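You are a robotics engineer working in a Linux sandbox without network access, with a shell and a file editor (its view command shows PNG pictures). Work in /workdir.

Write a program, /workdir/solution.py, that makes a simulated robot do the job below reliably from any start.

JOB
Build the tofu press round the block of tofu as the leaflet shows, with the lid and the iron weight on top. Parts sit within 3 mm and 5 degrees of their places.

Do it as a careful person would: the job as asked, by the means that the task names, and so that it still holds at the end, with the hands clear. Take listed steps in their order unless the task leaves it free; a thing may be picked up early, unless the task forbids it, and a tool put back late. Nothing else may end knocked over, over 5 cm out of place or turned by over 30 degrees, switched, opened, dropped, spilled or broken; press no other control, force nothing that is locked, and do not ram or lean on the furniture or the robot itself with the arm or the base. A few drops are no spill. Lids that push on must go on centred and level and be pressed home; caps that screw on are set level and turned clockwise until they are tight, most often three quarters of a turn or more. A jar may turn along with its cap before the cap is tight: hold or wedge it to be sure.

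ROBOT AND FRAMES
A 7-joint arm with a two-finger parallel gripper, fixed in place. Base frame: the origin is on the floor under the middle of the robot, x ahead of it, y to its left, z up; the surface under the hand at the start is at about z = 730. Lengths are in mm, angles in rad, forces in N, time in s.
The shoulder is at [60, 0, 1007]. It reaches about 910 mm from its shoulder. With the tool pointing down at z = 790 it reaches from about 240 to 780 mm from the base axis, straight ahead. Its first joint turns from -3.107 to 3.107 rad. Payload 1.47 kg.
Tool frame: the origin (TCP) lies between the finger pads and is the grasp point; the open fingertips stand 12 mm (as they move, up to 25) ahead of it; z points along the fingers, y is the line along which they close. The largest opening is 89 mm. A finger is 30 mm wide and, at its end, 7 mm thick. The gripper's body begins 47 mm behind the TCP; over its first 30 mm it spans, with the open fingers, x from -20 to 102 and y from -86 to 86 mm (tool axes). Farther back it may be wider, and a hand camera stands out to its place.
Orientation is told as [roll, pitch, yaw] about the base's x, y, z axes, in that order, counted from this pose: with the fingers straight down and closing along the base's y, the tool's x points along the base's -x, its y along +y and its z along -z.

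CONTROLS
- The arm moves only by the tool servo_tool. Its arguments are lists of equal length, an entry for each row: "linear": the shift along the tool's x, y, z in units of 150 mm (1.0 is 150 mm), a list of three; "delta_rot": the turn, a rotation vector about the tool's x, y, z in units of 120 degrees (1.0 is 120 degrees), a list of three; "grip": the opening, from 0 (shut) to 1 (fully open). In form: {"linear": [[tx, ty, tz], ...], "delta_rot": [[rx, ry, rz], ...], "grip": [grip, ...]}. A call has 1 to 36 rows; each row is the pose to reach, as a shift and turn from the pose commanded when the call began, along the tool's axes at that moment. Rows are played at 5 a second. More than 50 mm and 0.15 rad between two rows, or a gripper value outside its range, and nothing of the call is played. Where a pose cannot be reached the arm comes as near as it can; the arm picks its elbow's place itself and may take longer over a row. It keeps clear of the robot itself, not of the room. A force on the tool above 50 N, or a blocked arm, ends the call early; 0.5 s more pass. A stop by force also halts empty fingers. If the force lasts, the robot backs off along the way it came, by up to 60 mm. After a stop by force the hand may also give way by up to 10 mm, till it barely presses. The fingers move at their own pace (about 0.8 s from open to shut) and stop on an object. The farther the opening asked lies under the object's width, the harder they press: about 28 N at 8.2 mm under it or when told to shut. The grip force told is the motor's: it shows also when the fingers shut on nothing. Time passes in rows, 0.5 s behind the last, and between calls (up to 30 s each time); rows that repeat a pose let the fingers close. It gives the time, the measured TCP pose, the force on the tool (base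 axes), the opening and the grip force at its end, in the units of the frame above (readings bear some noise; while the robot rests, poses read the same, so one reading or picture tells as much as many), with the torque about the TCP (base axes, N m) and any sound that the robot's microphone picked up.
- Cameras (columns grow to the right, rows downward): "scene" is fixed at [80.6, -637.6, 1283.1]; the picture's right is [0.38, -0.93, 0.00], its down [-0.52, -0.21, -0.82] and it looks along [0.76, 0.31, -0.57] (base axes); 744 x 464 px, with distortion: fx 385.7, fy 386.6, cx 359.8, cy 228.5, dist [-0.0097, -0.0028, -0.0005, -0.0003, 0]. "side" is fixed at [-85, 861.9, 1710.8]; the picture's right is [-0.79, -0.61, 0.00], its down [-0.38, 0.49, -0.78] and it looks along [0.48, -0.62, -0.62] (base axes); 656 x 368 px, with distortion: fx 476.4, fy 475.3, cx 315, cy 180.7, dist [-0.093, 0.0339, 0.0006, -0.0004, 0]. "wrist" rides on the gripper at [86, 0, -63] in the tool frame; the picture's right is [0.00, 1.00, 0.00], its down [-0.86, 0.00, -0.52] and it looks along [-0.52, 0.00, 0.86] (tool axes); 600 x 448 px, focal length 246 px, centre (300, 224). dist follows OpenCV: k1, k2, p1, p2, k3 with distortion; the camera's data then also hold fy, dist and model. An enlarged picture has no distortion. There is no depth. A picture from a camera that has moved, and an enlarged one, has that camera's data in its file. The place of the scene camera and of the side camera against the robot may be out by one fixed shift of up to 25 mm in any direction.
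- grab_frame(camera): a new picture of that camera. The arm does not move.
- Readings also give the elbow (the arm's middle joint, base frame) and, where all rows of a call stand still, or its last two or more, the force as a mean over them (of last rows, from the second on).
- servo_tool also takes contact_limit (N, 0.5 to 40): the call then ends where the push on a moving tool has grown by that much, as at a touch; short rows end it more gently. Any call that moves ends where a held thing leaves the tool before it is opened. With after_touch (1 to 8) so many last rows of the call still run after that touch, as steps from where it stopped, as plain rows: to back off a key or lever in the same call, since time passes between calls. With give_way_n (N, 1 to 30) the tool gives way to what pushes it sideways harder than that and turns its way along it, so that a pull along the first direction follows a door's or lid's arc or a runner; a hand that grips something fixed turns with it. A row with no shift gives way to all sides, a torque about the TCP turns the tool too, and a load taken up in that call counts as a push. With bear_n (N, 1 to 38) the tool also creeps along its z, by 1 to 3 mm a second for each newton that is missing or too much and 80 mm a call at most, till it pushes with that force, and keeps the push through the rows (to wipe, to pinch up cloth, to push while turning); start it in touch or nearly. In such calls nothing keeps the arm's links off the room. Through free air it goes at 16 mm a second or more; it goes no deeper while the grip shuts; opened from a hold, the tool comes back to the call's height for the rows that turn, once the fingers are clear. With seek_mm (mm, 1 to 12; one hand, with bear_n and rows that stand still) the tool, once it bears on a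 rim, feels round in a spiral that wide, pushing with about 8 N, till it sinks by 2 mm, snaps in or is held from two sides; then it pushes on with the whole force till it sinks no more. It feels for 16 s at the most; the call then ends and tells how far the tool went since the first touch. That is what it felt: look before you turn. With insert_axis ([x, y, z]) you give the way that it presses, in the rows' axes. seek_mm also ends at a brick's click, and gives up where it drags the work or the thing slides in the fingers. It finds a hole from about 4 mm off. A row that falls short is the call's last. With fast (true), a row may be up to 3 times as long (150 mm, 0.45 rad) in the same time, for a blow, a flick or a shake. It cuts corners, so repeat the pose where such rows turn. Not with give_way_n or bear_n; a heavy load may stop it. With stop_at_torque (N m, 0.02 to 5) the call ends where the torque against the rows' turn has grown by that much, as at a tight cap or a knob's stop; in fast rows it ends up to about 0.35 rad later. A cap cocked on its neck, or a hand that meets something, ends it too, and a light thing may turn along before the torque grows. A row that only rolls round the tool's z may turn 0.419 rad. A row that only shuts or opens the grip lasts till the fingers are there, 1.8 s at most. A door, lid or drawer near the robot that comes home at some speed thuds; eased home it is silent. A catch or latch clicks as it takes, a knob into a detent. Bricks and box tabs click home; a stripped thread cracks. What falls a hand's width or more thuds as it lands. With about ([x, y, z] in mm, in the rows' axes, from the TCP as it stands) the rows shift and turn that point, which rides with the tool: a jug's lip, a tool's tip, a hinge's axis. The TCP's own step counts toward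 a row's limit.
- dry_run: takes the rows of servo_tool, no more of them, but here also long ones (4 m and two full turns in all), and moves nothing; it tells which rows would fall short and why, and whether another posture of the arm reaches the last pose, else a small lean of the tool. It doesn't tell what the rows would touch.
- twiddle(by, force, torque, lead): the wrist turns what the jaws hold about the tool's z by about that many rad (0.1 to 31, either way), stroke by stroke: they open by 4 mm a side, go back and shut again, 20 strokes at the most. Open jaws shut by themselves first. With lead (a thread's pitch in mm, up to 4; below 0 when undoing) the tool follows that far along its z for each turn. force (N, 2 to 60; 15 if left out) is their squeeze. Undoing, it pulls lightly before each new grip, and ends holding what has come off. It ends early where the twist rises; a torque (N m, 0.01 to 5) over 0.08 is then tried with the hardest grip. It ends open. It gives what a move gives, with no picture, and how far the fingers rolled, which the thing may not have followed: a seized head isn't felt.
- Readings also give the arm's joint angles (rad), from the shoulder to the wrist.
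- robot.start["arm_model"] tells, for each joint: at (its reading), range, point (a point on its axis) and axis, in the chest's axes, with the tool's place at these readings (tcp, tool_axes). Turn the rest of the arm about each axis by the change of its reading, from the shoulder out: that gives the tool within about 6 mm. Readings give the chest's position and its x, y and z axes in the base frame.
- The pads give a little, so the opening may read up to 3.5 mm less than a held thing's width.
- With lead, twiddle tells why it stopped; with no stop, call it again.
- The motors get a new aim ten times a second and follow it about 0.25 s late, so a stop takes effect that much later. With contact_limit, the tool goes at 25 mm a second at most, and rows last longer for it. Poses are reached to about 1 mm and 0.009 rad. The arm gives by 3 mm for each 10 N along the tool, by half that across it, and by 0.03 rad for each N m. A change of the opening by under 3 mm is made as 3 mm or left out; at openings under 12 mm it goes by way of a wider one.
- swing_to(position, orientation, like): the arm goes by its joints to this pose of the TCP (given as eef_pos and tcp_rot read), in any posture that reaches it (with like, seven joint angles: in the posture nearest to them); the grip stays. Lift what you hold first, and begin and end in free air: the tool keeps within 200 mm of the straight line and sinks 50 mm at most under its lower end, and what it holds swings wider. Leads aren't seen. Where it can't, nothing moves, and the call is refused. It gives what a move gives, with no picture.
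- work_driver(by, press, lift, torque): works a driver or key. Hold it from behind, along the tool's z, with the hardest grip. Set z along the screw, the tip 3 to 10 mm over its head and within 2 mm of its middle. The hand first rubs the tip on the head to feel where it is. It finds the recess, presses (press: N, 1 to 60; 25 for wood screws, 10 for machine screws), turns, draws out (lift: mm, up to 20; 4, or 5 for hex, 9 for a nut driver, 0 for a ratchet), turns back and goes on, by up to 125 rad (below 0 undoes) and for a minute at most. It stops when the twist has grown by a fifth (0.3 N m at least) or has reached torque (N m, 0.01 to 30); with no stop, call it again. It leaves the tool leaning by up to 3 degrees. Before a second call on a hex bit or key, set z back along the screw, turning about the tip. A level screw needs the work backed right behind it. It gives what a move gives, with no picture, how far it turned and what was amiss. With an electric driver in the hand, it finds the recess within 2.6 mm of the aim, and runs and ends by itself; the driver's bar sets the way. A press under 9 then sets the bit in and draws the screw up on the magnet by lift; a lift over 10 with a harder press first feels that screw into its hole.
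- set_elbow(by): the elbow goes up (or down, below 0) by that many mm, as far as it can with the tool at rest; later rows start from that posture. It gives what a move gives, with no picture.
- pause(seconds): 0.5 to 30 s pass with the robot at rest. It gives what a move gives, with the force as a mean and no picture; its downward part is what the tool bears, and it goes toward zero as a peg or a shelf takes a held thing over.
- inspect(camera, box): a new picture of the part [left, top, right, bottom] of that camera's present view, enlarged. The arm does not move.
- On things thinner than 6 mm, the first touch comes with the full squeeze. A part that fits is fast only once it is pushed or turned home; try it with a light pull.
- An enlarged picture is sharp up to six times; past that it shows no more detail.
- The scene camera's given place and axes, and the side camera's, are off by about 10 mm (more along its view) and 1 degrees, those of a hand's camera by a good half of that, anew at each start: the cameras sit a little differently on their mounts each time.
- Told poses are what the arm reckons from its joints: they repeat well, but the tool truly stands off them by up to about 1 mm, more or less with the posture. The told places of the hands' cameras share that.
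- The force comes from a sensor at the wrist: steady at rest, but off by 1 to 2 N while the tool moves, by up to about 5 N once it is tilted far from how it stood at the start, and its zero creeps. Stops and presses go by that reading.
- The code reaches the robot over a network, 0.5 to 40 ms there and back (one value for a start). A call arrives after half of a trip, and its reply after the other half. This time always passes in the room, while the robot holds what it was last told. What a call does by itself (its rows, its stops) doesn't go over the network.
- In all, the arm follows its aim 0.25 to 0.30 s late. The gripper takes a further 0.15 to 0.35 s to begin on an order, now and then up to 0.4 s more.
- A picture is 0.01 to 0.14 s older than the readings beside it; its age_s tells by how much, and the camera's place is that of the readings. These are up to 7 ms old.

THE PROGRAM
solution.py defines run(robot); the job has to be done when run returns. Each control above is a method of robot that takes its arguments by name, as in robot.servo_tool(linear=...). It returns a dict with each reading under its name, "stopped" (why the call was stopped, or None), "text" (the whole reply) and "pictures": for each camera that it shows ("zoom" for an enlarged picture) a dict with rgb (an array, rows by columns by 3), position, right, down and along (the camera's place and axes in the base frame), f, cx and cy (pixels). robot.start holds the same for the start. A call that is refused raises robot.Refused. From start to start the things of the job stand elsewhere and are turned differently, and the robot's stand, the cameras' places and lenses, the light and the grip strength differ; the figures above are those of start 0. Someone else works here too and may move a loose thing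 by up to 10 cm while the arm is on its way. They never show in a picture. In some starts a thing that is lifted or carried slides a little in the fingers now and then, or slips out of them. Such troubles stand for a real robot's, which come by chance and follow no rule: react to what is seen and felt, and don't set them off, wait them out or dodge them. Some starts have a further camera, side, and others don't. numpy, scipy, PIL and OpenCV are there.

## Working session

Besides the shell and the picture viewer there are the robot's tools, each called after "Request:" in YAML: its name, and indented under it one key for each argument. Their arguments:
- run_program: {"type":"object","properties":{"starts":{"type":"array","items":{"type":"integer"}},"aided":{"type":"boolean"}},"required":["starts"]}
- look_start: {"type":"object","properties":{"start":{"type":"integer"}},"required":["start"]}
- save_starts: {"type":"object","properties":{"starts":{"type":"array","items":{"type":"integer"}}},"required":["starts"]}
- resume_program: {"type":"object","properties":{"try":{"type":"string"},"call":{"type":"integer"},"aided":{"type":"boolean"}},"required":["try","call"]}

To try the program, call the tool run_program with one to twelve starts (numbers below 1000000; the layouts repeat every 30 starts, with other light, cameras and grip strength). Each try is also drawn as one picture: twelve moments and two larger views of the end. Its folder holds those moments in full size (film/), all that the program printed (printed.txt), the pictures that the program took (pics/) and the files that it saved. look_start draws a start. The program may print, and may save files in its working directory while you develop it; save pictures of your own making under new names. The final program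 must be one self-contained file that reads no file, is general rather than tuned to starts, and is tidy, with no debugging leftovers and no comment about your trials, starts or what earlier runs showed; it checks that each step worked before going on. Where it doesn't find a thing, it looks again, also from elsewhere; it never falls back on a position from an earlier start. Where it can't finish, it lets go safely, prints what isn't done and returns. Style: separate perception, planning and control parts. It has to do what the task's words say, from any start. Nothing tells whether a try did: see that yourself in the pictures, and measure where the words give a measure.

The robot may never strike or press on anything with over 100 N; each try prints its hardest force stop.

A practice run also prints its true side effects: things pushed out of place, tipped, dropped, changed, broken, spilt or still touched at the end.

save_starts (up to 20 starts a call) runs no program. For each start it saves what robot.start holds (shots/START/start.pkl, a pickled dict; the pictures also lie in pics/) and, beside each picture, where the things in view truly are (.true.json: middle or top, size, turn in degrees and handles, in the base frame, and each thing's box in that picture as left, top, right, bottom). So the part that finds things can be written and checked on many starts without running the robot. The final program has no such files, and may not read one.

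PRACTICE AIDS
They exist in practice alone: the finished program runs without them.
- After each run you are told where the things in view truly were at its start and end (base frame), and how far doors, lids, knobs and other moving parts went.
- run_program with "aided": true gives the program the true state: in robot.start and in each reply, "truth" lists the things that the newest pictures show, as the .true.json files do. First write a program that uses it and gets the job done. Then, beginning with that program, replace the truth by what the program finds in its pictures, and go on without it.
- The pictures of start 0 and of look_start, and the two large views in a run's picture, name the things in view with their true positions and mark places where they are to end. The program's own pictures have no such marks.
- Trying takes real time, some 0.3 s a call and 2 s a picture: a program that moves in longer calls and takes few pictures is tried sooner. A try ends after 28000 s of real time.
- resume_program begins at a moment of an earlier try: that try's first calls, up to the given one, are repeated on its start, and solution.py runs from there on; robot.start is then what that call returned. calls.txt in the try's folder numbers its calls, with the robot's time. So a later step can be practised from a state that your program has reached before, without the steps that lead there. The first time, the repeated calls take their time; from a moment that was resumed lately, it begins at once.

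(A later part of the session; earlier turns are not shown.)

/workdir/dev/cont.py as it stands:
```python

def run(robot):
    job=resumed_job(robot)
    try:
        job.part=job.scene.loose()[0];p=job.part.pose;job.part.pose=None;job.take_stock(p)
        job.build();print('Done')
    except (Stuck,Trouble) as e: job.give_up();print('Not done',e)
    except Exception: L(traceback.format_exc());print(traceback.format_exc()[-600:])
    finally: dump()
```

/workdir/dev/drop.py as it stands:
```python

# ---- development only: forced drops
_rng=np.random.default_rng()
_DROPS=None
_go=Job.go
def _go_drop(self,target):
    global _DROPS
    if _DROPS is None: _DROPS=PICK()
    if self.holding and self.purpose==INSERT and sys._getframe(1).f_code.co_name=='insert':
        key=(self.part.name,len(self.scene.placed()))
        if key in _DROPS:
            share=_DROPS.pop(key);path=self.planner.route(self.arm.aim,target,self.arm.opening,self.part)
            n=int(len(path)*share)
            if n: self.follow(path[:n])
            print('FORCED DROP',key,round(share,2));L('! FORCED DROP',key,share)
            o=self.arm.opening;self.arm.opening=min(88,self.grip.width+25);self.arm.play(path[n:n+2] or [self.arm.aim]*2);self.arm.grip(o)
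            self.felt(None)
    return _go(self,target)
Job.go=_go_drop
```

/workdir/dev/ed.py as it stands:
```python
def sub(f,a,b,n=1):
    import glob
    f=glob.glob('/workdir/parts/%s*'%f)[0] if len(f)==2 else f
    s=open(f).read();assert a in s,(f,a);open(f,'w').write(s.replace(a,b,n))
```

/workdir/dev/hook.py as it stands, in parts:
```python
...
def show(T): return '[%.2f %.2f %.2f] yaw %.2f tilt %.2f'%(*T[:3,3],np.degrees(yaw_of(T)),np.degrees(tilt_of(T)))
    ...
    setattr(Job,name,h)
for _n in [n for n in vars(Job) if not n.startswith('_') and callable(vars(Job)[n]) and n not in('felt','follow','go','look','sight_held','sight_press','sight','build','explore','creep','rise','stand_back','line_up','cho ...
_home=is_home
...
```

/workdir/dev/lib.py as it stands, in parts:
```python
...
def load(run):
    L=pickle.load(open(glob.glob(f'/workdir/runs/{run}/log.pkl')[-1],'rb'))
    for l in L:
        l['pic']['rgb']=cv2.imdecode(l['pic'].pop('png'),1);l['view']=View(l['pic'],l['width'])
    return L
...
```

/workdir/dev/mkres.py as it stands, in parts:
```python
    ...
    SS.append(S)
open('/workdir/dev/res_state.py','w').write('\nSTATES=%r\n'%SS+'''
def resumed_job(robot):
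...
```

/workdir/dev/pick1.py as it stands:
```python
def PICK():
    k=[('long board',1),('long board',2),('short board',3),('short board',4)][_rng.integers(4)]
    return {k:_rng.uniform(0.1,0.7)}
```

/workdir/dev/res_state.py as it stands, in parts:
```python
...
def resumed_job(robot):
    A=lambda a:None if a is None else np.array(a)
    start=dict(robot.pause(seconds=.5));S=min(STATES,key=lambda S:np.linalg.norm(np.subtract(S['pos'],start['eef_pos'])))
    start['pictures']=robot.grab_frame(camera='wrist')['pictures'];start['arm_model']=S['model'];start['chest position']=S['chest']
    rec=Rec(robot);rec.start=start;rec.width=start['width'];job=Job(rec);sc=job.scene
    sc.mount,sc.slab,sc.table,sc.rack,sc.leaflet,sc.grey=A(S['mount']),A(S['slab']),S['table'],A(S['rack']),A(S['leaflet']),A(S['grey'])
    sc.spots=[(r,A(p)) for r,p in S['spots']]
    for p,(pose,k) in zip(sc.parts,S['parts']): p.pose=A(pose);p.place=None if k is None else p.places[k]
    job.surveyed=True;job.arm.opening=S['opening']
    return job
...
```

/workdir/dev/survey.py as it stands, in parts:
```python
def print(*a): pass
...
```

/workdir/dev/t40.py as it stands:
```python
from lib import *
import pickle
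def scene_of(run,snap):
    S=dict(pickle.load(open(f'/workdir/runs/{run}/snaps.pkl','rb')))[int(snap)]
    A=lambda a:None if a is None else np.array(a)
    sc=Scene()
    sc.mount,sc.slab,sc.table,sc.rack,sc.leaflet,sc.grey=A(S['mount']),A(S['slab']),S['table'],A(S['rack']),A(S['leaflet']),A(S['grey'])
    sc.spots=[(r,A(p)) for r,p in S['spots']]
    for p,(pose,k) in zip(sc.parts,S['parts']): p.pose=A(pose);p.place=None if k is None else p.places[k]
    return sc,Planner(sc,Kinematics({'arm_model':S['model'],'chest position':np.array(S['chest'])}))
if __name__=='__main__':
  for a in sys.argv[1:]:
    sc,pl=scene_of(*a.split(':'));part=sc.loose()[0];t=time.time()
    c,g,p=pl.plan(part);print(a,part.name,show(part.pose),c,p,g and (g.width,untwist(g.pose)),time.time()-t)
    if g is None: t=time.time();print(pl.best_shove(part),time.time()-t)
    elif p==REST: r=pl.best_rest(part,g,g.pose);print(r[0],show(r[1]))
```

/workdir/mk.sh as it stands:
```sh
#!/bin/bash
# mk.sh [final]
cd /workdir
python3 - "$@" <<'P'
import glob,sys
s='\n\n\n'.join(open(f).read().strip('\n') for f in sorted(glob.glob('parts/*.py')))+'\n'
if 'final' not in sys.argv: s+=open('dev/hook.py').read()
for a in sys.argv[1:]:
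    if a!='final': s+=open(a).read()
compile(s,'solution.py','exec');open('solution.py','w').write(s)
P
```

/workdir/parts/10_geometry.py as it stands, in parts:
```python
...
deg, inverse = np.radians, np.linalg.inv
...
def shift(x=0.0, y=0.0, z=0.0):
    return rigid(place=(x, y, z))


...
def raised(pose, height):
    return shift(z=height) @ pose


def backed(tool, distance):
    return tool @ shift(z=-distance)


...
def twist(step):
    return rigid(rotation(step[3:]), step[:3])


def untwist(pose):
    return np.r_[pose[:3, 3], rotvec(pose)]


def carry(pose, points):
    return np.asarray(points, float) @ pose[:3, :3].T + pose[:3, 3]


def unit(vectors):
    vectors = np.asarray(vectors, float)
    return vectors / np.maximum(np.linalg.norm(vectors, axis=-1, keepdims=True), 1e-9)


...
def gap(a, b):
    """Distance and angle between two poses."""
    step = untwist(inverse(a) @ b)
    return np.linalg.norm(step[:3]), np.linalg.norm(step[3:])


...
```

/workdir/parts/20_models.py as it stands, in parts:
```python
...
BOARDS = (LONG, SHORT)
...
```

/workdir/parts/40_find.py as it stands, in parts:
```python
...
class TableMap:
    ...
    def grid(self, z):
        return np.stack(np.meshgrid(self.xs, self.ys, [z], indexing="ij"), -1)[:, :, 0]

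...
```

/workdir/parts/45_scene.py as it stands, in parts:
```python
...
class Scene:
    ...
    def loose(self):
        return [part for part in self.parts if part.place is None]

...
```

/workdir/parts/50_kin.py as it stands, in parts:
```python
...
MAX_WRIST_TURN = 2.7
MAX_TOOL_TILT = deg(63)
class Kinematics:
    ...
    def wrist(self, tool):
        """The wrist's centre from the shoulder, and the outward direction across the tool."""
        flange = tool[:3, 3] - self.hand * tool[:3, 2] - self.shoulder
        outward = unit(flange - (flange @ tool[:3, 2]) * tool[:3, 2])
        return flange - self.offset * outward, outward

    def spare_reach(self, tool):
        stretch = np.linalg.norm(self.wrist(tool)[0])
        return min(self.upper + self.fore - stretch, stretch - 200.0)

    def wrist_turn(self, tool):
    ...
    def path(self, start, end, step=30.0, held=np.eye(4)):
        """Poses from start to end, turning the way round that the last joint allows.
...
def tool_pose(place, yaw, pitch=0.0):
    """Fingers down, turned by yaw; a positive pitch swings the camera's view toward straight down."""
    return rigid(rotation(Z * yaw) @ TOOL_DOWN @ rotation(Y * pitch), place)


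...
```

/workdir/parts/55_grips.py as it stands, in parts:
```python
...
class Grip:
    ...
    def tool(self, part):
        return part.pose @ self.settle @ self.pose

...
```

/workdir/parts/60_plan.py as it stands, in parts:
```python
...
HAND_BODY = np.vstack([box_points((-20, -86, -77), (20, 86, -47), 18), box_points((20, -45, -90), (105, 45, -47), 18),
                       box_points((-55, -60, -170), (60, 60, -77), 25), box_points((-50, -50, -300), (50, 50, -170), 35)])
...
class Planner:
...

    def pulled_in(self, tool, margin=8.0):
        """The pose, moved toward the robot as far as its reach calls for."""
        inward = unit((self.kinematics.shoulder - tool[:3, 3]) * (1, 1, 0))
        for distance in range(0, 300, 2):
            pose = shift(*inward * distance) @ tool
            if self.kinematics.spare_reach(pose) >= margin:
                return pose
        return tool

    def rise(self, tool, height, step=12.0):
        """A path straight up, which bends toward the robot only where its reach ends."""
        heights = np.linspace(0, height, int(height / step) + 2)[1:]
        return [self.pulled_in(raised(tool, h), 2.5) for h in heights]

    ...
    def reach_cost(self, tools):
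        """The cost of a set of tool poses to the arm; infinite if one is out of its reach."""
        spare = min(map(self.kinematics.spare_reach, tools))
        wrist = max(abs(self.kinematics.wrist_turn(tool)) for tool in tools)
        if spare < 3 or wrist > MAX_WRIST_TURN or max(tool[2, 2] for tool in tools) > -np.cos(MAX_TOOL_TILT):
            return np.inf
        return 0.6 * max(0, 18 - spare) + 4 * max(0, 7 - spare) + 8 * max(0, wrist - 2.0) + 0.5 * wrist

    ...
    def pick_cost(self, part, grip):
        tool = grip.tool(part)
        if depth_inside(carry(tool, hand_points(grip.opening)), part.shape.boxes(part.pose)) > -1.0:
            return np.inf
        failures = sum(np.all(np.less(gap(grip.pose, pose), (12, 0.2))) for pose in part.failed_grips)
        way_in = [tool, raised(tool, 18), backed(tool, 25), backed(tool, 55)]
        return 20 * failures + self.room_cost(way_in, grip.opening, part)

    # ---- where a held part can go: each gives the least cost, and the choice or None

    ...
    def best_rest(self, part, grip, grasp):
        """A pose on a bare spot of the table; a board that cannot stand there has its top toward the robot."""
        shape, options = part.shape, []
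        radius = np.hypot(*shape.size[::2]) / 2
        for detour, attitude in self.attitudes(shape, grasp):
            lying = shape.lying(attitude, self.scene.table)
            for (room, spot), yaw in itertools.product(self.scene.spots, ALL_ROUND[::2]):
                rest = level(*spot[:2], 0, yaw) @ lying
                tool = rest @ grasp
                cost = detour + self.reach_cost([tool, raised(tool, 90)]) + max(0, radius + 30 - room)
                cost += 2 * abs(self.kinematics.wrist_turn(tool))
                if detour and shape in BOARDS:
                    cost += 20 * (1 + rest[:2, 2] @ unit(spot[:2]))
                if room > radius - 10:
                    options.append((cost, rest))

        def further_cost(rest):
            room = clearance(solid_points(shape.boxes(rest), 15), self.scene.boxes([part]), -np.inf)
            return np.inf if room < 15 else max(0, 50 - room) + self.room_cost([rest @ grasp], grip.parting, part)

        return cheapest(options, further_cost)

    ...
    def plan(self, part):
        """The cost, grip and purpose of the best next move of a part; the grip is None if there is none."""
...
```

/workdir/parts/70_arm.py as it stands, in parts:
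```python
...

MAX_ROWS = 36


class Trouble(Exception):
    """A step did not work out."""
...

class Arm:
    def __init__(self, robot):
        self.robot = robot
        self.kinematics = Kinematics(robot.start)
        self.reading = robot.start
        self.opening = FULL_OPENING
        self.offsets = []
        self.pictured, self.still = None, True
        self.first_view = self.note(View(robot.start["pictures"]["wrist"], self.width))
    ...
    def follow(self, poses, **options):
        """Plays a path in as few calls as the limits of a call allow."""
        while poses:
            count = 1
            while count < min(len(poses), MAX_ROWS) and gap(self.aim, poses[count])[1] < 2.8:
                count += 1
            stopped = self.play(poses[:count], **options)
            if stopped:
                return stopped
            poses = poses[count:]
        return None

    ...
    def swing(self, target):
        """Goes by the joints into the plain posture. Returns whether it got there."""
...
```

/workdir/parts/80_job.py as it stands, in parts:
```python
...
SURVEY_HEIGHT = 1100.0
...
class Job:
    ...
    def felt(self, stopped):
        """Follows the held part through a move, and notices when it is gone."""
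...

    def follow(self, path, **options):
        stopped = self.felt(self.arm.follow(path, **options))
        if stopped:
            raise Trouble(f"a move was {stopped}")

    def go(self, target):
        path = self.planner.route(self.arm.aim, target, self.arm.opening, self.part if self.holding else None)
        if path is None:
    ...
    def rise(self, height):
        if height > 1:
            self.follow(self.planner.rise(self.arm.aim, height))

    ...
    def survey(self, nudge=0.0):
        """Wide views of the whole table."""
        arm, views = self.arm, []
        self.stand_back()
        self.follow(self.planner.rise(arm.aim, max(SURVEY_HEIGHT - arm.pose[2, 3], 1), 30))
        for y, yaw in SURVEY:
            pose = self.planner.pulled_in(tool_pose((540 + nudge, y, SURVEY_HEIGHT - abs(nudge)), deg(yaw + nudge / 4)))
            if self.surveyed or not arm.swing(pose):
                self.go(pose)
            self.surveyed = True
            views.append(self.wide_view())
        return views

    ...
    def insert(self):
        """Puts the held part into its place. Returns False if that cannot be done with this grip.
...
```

```bash
cd /workdir && head -12 runs/046_start46/printed.txt | cut -c1-250; cat > dev/e3.py <<'E'
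import sys; sys.path.insert(0,'/workdir/dev')
from ed import sub
sub('50','''    def spare_reach(self, tool):
        stretch = np.linalg.norm(self.wrist(tool)[0])
        return min(self.upper + self.fore - stretch, stretch - 200.0)
''','''    def margins(self, tool):
        """By how much the wrist could go farther out, and come nearer to the robot's body."""
        centre = self.wrist(tool)[0]
        stretch = np.linalg.norm(centre)
        from_column = np.hypot(np.hypot(*(centre + self.shoulder)[:2]), max(centre[2], 0))
        return self.upper + self.fore - stretch, min(stretch - 180.0, from_column - 240.0)

    def spare_reach(self, tool):
        return min(self.margins(tool))
''')
sub('60','''    def pulled_in(self, tool, margin=8.0):
        """The pose, moved toward the robot as far as its reach calls for."""
        inward = unit((self.kinematics.shoulder - tool[:3, 3]) * (1, 1, 0))
        for distance in range(0, 300, 2):
            pose = shift(*inward * distance) @ tool
''','''    def pulled_in(self, tool, margin=8.0):
        """The pose, moved toward the robot or away from it as far as its reach calls for."""
        far, near = self.kinematics.margins(tool)
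        way = unit((self.kinematics.shoulder - tool[:3, 3]) * (1, 1, 0)) * (1 if far < near else -1)
        for distance in range(0, 300, 2):
            pose = shift(*way * distance) @ tool
''')
sub('60','which bends toward the robot only where its reach ends','which bends only where the reach ends')
sub('60','''                if detour and shape in BOARDS:
                    cost += 20 * (1 + rest[:2, 2] @ unit(spot[:2]))
''','''                if detour and shape in BOARDS:
                    by_tab = tool_pose(spot, np.arctan2(rest[1, 2], rest[0, 2]), deg(50))
                    cost += min(self.reach_cost([by_tab, backed(by_tab, 90)]), 100)
''')
sub('60','a board that cannot stand there has its top toward the robot.','a board that cannot stand there is laid so that its tab is in reach.')
sub('60','''        way_in = [tool, raised(tool, 18), backed(tool, 25), backed(tool, 55)]
''','''        way_in = [tool, raised(tool, 18), backed(tool, 25), backed(tool, 55)]
        if self.kinematics.margins(way_in[-1])[1] < 0:
            return np.inf
''')
sub('70','''        """Plays a path in as few calls as the limits of a call allow."""
        while poses:''','''        """Plays a path in as few calls as the limits of a call allow. Returns why it did not get there, or None."""
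        poses = list(short_steps([self.aim, *poses]))
        while poses:''')
sub('70','''            if stopped:
                return stopped
            poses = poses[count:]''','''            if stopped:
                return stopped
            if np.any(np.greater(gap(self.pose, poses[count - 1]), (25, 0.15))):
                return FELL_SHORT
            poses = poses[count:]''')
sub('70','''MAX_ROWS = 36
''','''MAX_ROWS = 36
FELL_SHORT = "not carried out in full"
''')
sub('70','''class Arm:''','''def short_steps(poses):
    """The poses after the first, with more put in where a row would be too long."""
    for a, b in zip(poses, poses[1:]):
        count = int(max(np.divide(gap(a, b), (48, 0.145)))) + 1
        yield from (a @ twist(untwist(inverse(a) @ b) * (i + 1) / count) for i in range(count))


class Arm:''')
sub('80','''    def follow(self, path, **options):
        stopped = self.felt(self.arm.follow(path, **options))
        if stopped:
            raise Trouble(f"a move was {stopped}")
''','''    def follow(self, path):
        stopped = self.felt(self.arm.follow(path))
        if stopped == FELL_SHORT:
            self.unfold()
        if stopped:
            raise Trouble(f"a move was {stopped}")

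    def unfold(self):
        """Brings an arm that has got itself into a corner back into its plain posture, high over the table."""
        arm = self.arm
        self.felt(arm.follow(self.planner.rise(arm.aim, max(SURVEY_HEIGHT - arm.pose[2, 3], 1)), contact_limit=10.0))
        if arm.pose[2, 3] > self.scene.table + 220:
            outward = unit(arm.pose[:2, 3])
            arm.swing(tool_pose((*outward * 480, SURVEY_HEIGHT), np.arctan2(-outward[1], -outward[0])))
            self.felt(None)
''')
E
python3 dev/e3.py; sed -i 's/pulled_in/within_reach/g' parts/*.py; grep -n "self.follow(" parts/80_job.py; sed -i "s/'follow','go'/'follow','go'/" dev/hook.py
python3 dev/mkres.py 043_start46:46 && ./mk.sh dev/res_state.py dev/cont.py; cd dev; PYTHONPATH=$PYTHONPATH:/workdir python3 t40.py 043_start46:46 045_start70:$(grep SNAP ../runs/045_start70/log.txt | tail -1 | cut -d' ' -f2)
```

```text
297.6550016378022 351.19234046317126 246.76788 75.96661589453397 [  60.    0. 1007.] [-2.183, 1.208, 2.21, 2.126, -0.901, 1.859, -0.595]
would fall short: row 2, 31 (row 2: the arm is stretched; short by 6.0 mm and 0.052 rad; no clear posture reaches the last pose from here; it does with the tool turned by [0.367, -0.262, -0.262] rad about the base axes)
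745 -30 0 r 620 stretch 659 wr 678 wz 1202 row 2, 31 (row 2: the arm is stretched; short by 6.0 mm and 0.052 rad; no clear posture reaches the last pose 
745 0 0 r 270 stretch 148 wr 195 wz 992 row 28, 29, 30, 31 (row 28: the arm would meet the robot's body; short by 14.0 mm and 0.0 rad; another posture
745 0 140 r 270 stretch 148 wr 195 wz 992 row 28, 29, 30, 31 (row 28: the arm would meet the robot's body; short by 13.0 mm and 0.0 rad; another posture
745 25 0 r 312 stretch 116 wr 143 wz 938 row 25, 26, 27, 28, 29, 30, 31 (row 25: the arm would meet the robot's body; short by 14.0 mm and 0.0 rad; no 
745 25 140 r 312 stretch 116 wr 143 wz 938 row 25, 26, 27, 28, 29, 30, 31 (row 25: the arm would meet the robot's body; short by 14.0 mm and 0.0 rad; no 
745 45 0 r 354 stretch 157 wr 155 wz 884 row 22, 23, 24, 25, 26, 27, 28, 29, 30, 31 (row 22: the arm would meet the robot's body; short by 4.0 mm and 0
745 45 140 r 340 stretch 149 wr 153 wz 892 row 23, 24, 25, 26, 27, 28, 29, 30, 31 (row 23: the arm would meet the robot's body; short by 17.0 mm and 0.0 
745 60 0 r 382 stretch 173 wr 205 wz 926 row 20, 21, 22, 23, 24, 25, 26, 27, 28, 29, 30, 31 (row 20: the arm would meet the robot's body; short by 12.0
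745 60 140 r 396 stretch 185 wr 218 wz 924 row 19, 20, 21, 22, 23, 24, 25, 26, 27, 28, 29, 30, 31 (row 19: joint 2, 6 at its end (1 is at the shoulder); 
860 -30 0 r 620 stretch 659 wr 678 wz 1202 row 2 (row 2: the arm is stretched; short by 6.0 mm and 0.052 rad; another posture of the arm reaches the last
64:        self.follow(path)
74:            self.follow(self.planner.rise(self.arm.aim, height))
97:        self.follow(self.planner.rise(arm.aim, max(SURVEY_HEIGHT - arm.pose[2, 3], 1), 30))
043_start46:46 short board [333.29 -237.16 733.35] yaw -133.95 tilt 89.87 153.11838548787938 rest (np.float64(70.0), array([  0.   ,  15.613, -35.   ,   0.   ,   2.221,  -2.221])) 7.737371444702148
86.63026363243955 [289.69 417.50 733.37] yaw -120.00 tilt 90.00
045_start70:40 ring weight [349.53 -49.21 758.82] yaw 1.62 tilt 0.02 6.923070565725405 insert (56, array([ 0.   ,  0.   , -1.423,  3.115, -0.41 ,  0.   ])) 8.167487144470215
```

Request:
resume_program:
  try: "043_start46"
  call: 304
  aided: true

```text
start 46: the program ran to its end; ended at 1016 s after 263 calls; force stops 1, the hardest at 50 N; side effects: none; picture: runs/047_start46/film.png
truly, at the start (base frame, mm): grooved stone slab middle [532.0, 133.0, 743.0], turned 14.0 degrees; firm tofu block middle [535.0, -324.0, 754.0], turned 0.0 degrees; long mould board middle [571.0, 433.0, 777.0], turned -71.0 degrees; short mould board middle [473.0, 400.0, 773.0], turned -71.0 degrees; long mould board middle [621.0, 450.0, 777.0], turned -71.0 degrees; short mould board middle [522.0, 417.0, 773.0], turned -71.0 degrees; pressing lid middle [732.0, -130.0, 765.0], turned 165.0 degrees; iron ring weight middle [696.0, -16.0, 745.0], turned -170.0 degrees; blue tofu plate middle [555.0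, -90.0, 734.0], turned -90.0 degrees
truly, at the end (base frame, mm): grooved stone slab middle [532.0, 133.0, 743.0], turned 14.0 degrees; firm tofu block middle [533.0, 134.0, 780.0], turned 15.0 degrees; long mould board middle [542.0, 97.0, 787.0], turned -166.0 degrees; short mould board middle [593.0, 148.0, 791.0], turned -76.0 degrees; long mould board middle [524.0, 168.0, 787.0], turned -166.0 degrees; short mould board middle [472.0, 118.0, 791.0], turned 104.0 degrees; pressing lid middle [532.0, 133.0, 839.0], turned -165.0 degrees; iron ring weight middle [533.0, 133.0, 831.0], turned -61.0 degrees; blue tofu plate middle [555.0, -90.0, 734.0], turned -90.0 degrees; board holder middle [545.0, 425.0, 740.0], turned -71.0 degrees; leaflet middle [940.0, 195.0, 863.0], turned -91.0 degrees
Trying again: a move was stopped in row 22: the force on the tool passed its limit at 50 N (the readings are from after the stop); the commanded pose is now the measured one.
Trying again: the fingers met something on their way to the short board.
Trying again: a move was stopped in row 23: the arm was blocked (forearm on something outside); the commanded pose is now the measured one.
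Trying again: the lid does not sit in its place.
Done
```

```bash
cd /workdir && ./sm 047_start46 | grep -v forget_kn | cut -c1-170; grep -n "stopped in row" runs/047_start46/log.txt | grep -v "force on the tool changed" | cut -c1-260
```

```text
== 047_start46
> take_stock short board
> views_round short board
> take short board rest w70.0 grasp (0.0 15.6 -35.0 | 0.0 127.2 127.2) spare 157 [362.8 -251.6 732.8]
> set_down short board
> take short board rest w19.6 grasp (51.2 24.7 -36.4 | -31.3 -31.3 -85.9) spare 189 [309.6 -387.5 733.3]
! Trouble in take a move was stopped in row 22: the force on the tool passed its limit at 50 N (the readings are from after the stop); the commanded p
> take_stock short board
> views_round short board
> take short board rest w19.6 grasp (-51.2 24.7 -36.4 | -31.3 -31.3 -85.9) spare 133 [310.2 -388.0 733.0]
! Trouble in take the fingers met something on their way to the short board
> take_stock short board
> views_round short board
> take short board rest w19.6 grasp (51.2 24.7 -36.4 | -31.3 -31.3 -85.9) spare 187 [310.5 -388.7 732.6]
! Trouble in take a move was stopped in row 23: the arm was blocked (forearm on something outside); the commanded pose is now the measured one
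> take_stock short board
> views_round short board
> take short board rest w19.6 grasp (-51.2 24.7 -36.4 | -31.3 -31.3 -85.9) spare 135 [310.7 -388.8 733.2]
> set_down short board
> take short board insert w9.0 grasp (0.0 0.0 9.3 | 0.0 0.0 180.0) spare 132 [360.0 -260.0 798.8]
  HOME seat short board True (0.3 -0.0 -0.9 | -0.2 0.4 -0.7)
> take lid insert w18.0 grasp (0.0 0.0 45.0 | 0.0 0.0 0.0) spare 40 [732.8 -128.4 738.5]
  HOME seat lid True (0.4 0.6 1.0 | -0.0 0.1 -0.1)
  HOME adopt lid False (2.2 0.7 -1.6 | 0.1 -1.9 0.0)
> views_round lid
  HOME adopt lid False (4.2 0.7 -1.8 | 0.1 -3.6 0.7)
! Trouble in check the lid does not sit in its place
> take_stock lid
> views_round lid
> take ring weight insert w56.0 grasp (0.0 0.0 -1.4 | 0.0 0.0 180.0) spare 87 [697.3 -17.0 754.9]
  HOME seat ring weight True (-0.1 0.0 -0.0 | -0.3 0.2 0.2)
> views_round ring weight
67:   #45 servo rows 22  t604.1 pos [ 296.5 -445.2  839. ] F [ 1.1 -0.4 -0.4] w 22.4 gf 0.1 stopped in row 22: the force on the tool passed its limit at 50 N (the readings are from after the stop); the commanded pose is now the measured one  err (12.28 -8.29 8
68:! Trouble in take a move was stopped in row 22: the force on the tool passed its limit at 50 N (the readings are from after the stop); the commanded pose is now the measured one
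70:   #46 servo rows 11 {'contact_limit': 10.0} t605.5 pos [ 295.7 -441.   842. ] F [ 0.9 -0.2 -0.3] w 22.4 gf 0.1 stopped in row 5: the arm was blocked; the commanded pose is now the measured one  err (3.32 -3.96 39.22 | 1.11 0.52 -0.26)
123:   #86 servo rows 23  t698.0 pos [ 306.7 -443.2  841.3] F [ 0.8 -0.2 -0.1] w 22.4 gf 0.0 stopped in row 23: the arm was blocked (forearm on something outside); the commanded pose is now the measured one  err (20.81 -6.24 14.65 | 1.03 -0.09 -1.65)
124:! Trouble in take a move was stopped in row 23: the arm was blocked (forearm on something outside); the commanded pose is now the measured one
126:   #87 servo rows 10 {'contact_limit': 10.0} t700.5 pos [ 285.8 -455.7  865. ] F [ 1.1 -0.1 -0.5] w 22.4 gf 0.1 stopped in row 10: the arm was blocked; the commanded pose is now the measured one  err (2.62 -0.23 6.12 | 0.14 0.01 -0.26)
```

View /workdir/runs/047_start46/film.png

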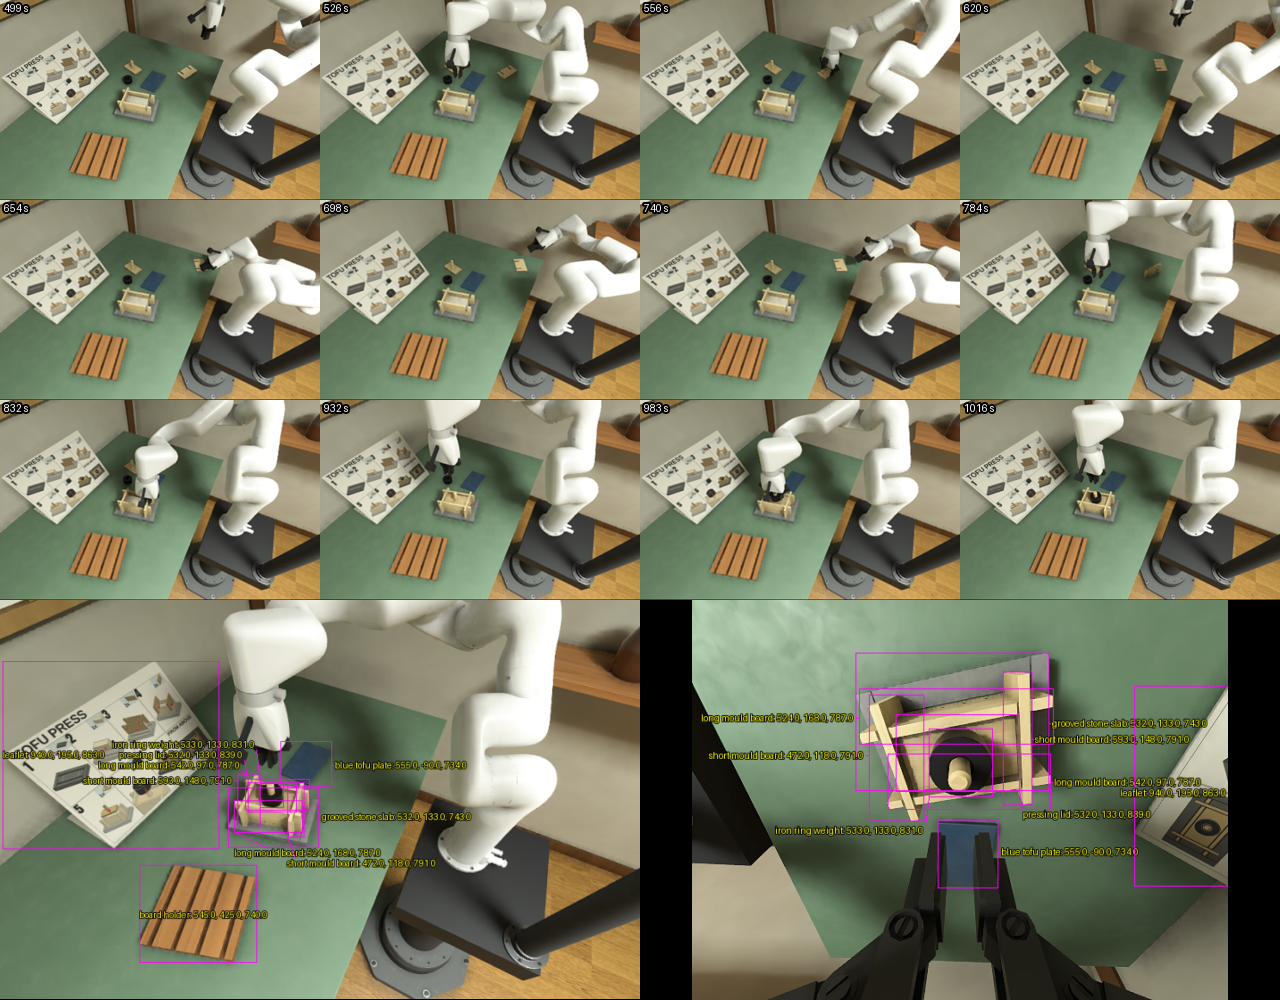

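```bash
cd /workdir && ls shots | head -30 | tr '\n' ' '; ls shots/3 shots/3/pics; python3 - <<'E'
import cv2,glob,numpy as np
ims=[]
for s in range(12):
    f=glob.glob(f'shots/{s}/pics/*scene.png')[0];im=cv2.resize(cv2.imread(f),(400,250));cv2.putText(im,str(s),(5,20),0,.7,(0,255,255),2);ims.append(im)
cv2.imwrite('pics/rooms.png',np.vstack([np.hstack(ims[i:i+3]) for i in range(0,12,3)]))
E
```

```text
0 1 10 11 12 13 14 15 16 17 18 19 2 3 4 5 6 7 8 9 shots/3:
pics
start.pkl

shots/3/pics:
000_scene.json
000_scene.png
000_scene.true.json
000_side.json
000_side.png
000_side.true.json
000_wrist.json
000_wrist.png
000_wrist.true.json
```

View /workdir/pics/rooms.png

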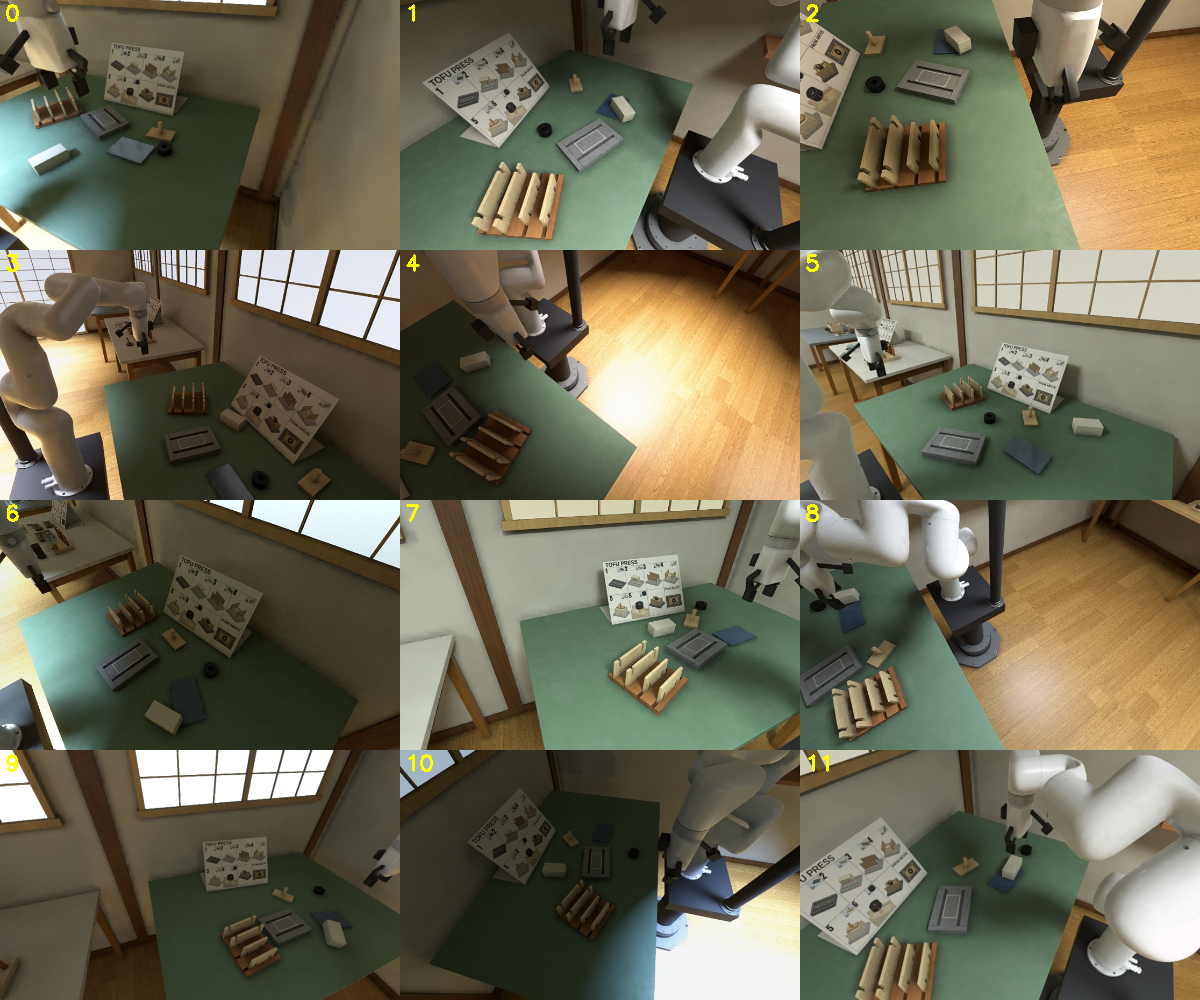

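```bash
cd /workdir/dev && cat > t41.py <<'E'
from t40 import *
import json
sc,pl=scene_of('047_start46',pickle.load(open('/workdir/runs/047_start46/snaps.pkl','rb'))[1][0]);part=sc.loose()[0]
print(show(part.pose));c,g,p=pl.plan(part);t=backed(g.tool(part),120);K=pl.kinematics
t[:3,3]=[296,-445,839];print('z',t[:3,2],'x',t[:3,0],'wrist',K.wrist(t)[0]+K.shoulder,'flange',t[:3,3]-K.hand*t[:3,2],'hand min y',carry(t,HAND_BODY).min(0))
ims=[]
for s in range(20):
    S=pickle.load(open(f'/workdir/shots/{s}/start.pkl','rb'));tot=None
    xs,ys=np.arange(100,1300,6.),np.arange(-1000,1000,6.);G=np.stack(np.meshgrid(xs,ys,[730.],indexing='ij'),-1)[:,:,0]
    cam=S['pictures'].get('side') or S['pictures']['scene'];p=cam
    L=(G-p['position'])@np.array([p['right'],p['down'],p['along']]).T;uv=L[...,:2]/np.maximum(L[...,2:],1)
    r2=(uv**2).sum(-1,keepdims=True);d=p.get('dist',[0]*5);uv=uv*(1+d[0]*r2+d[1]*r2**2)*p['f']+(p['cx'],p['cy'])
    im=cv2.remap(np.asarray(p['rgb'])[...,::-1].copy(),uv[...,0].astype('f4'),uv[...,1].astype('f4'),1)
    for y in (-800,-700,-600,-500,0,500): im[:,int((y+1000)/6)]=(0,255,255) if y!=-600 else (0,0,255)
    im=np.ascontiguousarray(im[::-1,::-1]);cv2.putText(im,str(s),(5,20),0,.7,(255,255,255),2);ims.append(im)
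cv2.imwrite('/workdir/pics/rooms.png',np.vstack([np.hstack(ims[i:i+4]) for i in range(0,20,4)]))
E
PYTHONPATH=$PYTHONPATH:/workdir python3 t41.py
```

```text
[309.69 -387.50 733.37] yaw -60.00 tilt 90.00
z [ 0.663  0.383 -0.643] x [0.557 0.321 0.766] wrist [ 107.06  -469.589 1013.248] flange [ 132.291 -539.518  997.619] hand min y [  44.142 -619.278  846.362]
```

View /workdir/pics/rooms.png

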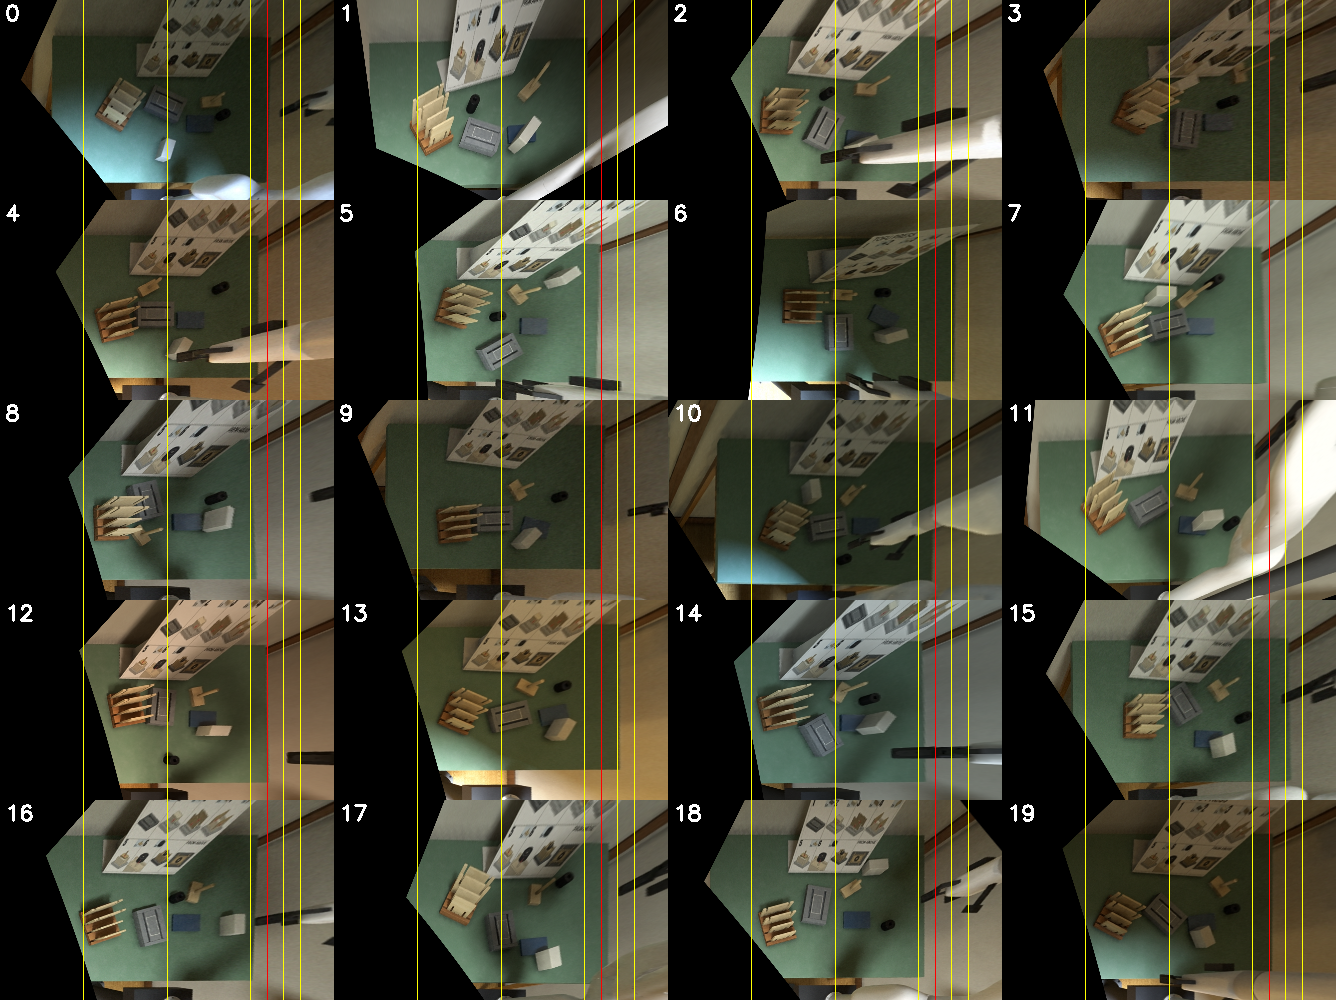

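```bash
cd /workdir && cat > dev/e4.py <<'E'
import sys; sys.path.insert(0,'/workdir/dev')
from ed import sub
sub('50','''def tool_pose(place''','''def leans_toward_wall(tool):
    """Whether the wrist would stand out toward the wall at the table's right end, or the shelf on it."""
    x, y, _ = backed(tool, 350)[:3, 3]
    return y < min(tool[1, 3] - 30, RIGHT_LIMIT - 80 * (x > 250))


def tool_pose(place''')
sub('50','MAX_TOOL_TILT = deg(63)\n','MAX_TOOL_TILT = deg(63)\n')
sub('40','WORK_AREA = ((220.0, 1000.0), (-620.0, 660.0))\n','WORK_AREA = ((220.0, 1000.0), (-620.0, 660.0))\nRIGHT_LIMIT = -330.0\n')
sub('40','''        room *= 4 * self.CELL * (np.abs(np.hypot(grid[..., 0], grid[..., 1]) - 510) < 110)
''','''        room *= 4 * self.CELL * (np.abs(np.hypot(grid[..., 0], grid[..., 1]) - 510) < 110) * (grid[..., 1] > RIGHT_LIMIT)
''')
sub('60','''        if spare < 3 or wrist > MAX_WRIST_TURN or max(tool[2, 2] for tool in tools) > -np.cos(MAX_TOOL_TILT):
            return np.inf
''','''        tilted = any(tool[2, 2] > -np.cos(MAX_TOOL_TILT) or leans_toward_wall(tool) for tool in tools)
        if spare < 3 or wrist > MAX_WRIST_TURN or tilted:
            return np.inf
''')
sub('80','point, views = np.r_[pose[:2, 3], self.scene.table + 40], []','point, views = np.array([pose[0, 3], max(pose[1, 3], RIGHT_LIMIT), self.scene.table + 40]), []')
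E
python3 dev/e4.py; ./mk.sh dev/drop.py dev/pick1.py; cat dev/fin.py; ls runs | sed 's/.*start//' | sort -n | uniq | tr '\n' ' '
```

```text
import pickle,sys,glob,numpy as np,os
# fin.py GLOB... : final true offsets in the slab's frame
np.set_printoptions(precision=1,suppress=True,linewidth=200)
for g in sys.argv[1:]:
  for d in sorted(glob.glob(f'/workdir/runs/{g}/log.pkl')):
    D=pickle.load(open(d,'rb'));T={}
    for p in D['pics'][-3:]:
        G={}
        for t in p['truth'] or []: G.setdefault(t['name'],[]).append(t)
        for k,v in G.items():
            if len(v)>=len(T.get(k,[])): T[k]=v
    if 'grooved stone slab' not in T: continue
    s=T['grooved stone slab'][0];a=np.radians(s['yaw']);R=np.array([[np.cos(a),np.sin(a)],[-np.sin(a),np.cos(a)]])
    o=lambda t:R@(np.array(t['centre'][:2])-s['centre'][:2])
    out=[]
    for k in ('firm tofu block','long mould board','short mould board','pressing lid','iron ring weight'):
        for t in T.get(k,[]):
            v=o(t)
            if 'long' in k: v[1]-=36.5*np.sign(v[1])
            if 'short' in k: v[0]-=62.5*np.sign(v[0])
            out.append('%s %4.1f,%4.1f%s'%(k.split()[0][0].upper() if 'mould' in k else k.split()[1][:2],*v,'!' if np.hypot(*v)>2.2 else ' '))
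    print('%-12s'%d.split('/')[-2],' '.join(out))
0 1 2 3 4 5 6 7 8 9 10 11 12 13 14 15 16 17 18 19 30 32 35 36 38 40 41 44 46 48 49 68 70 
```

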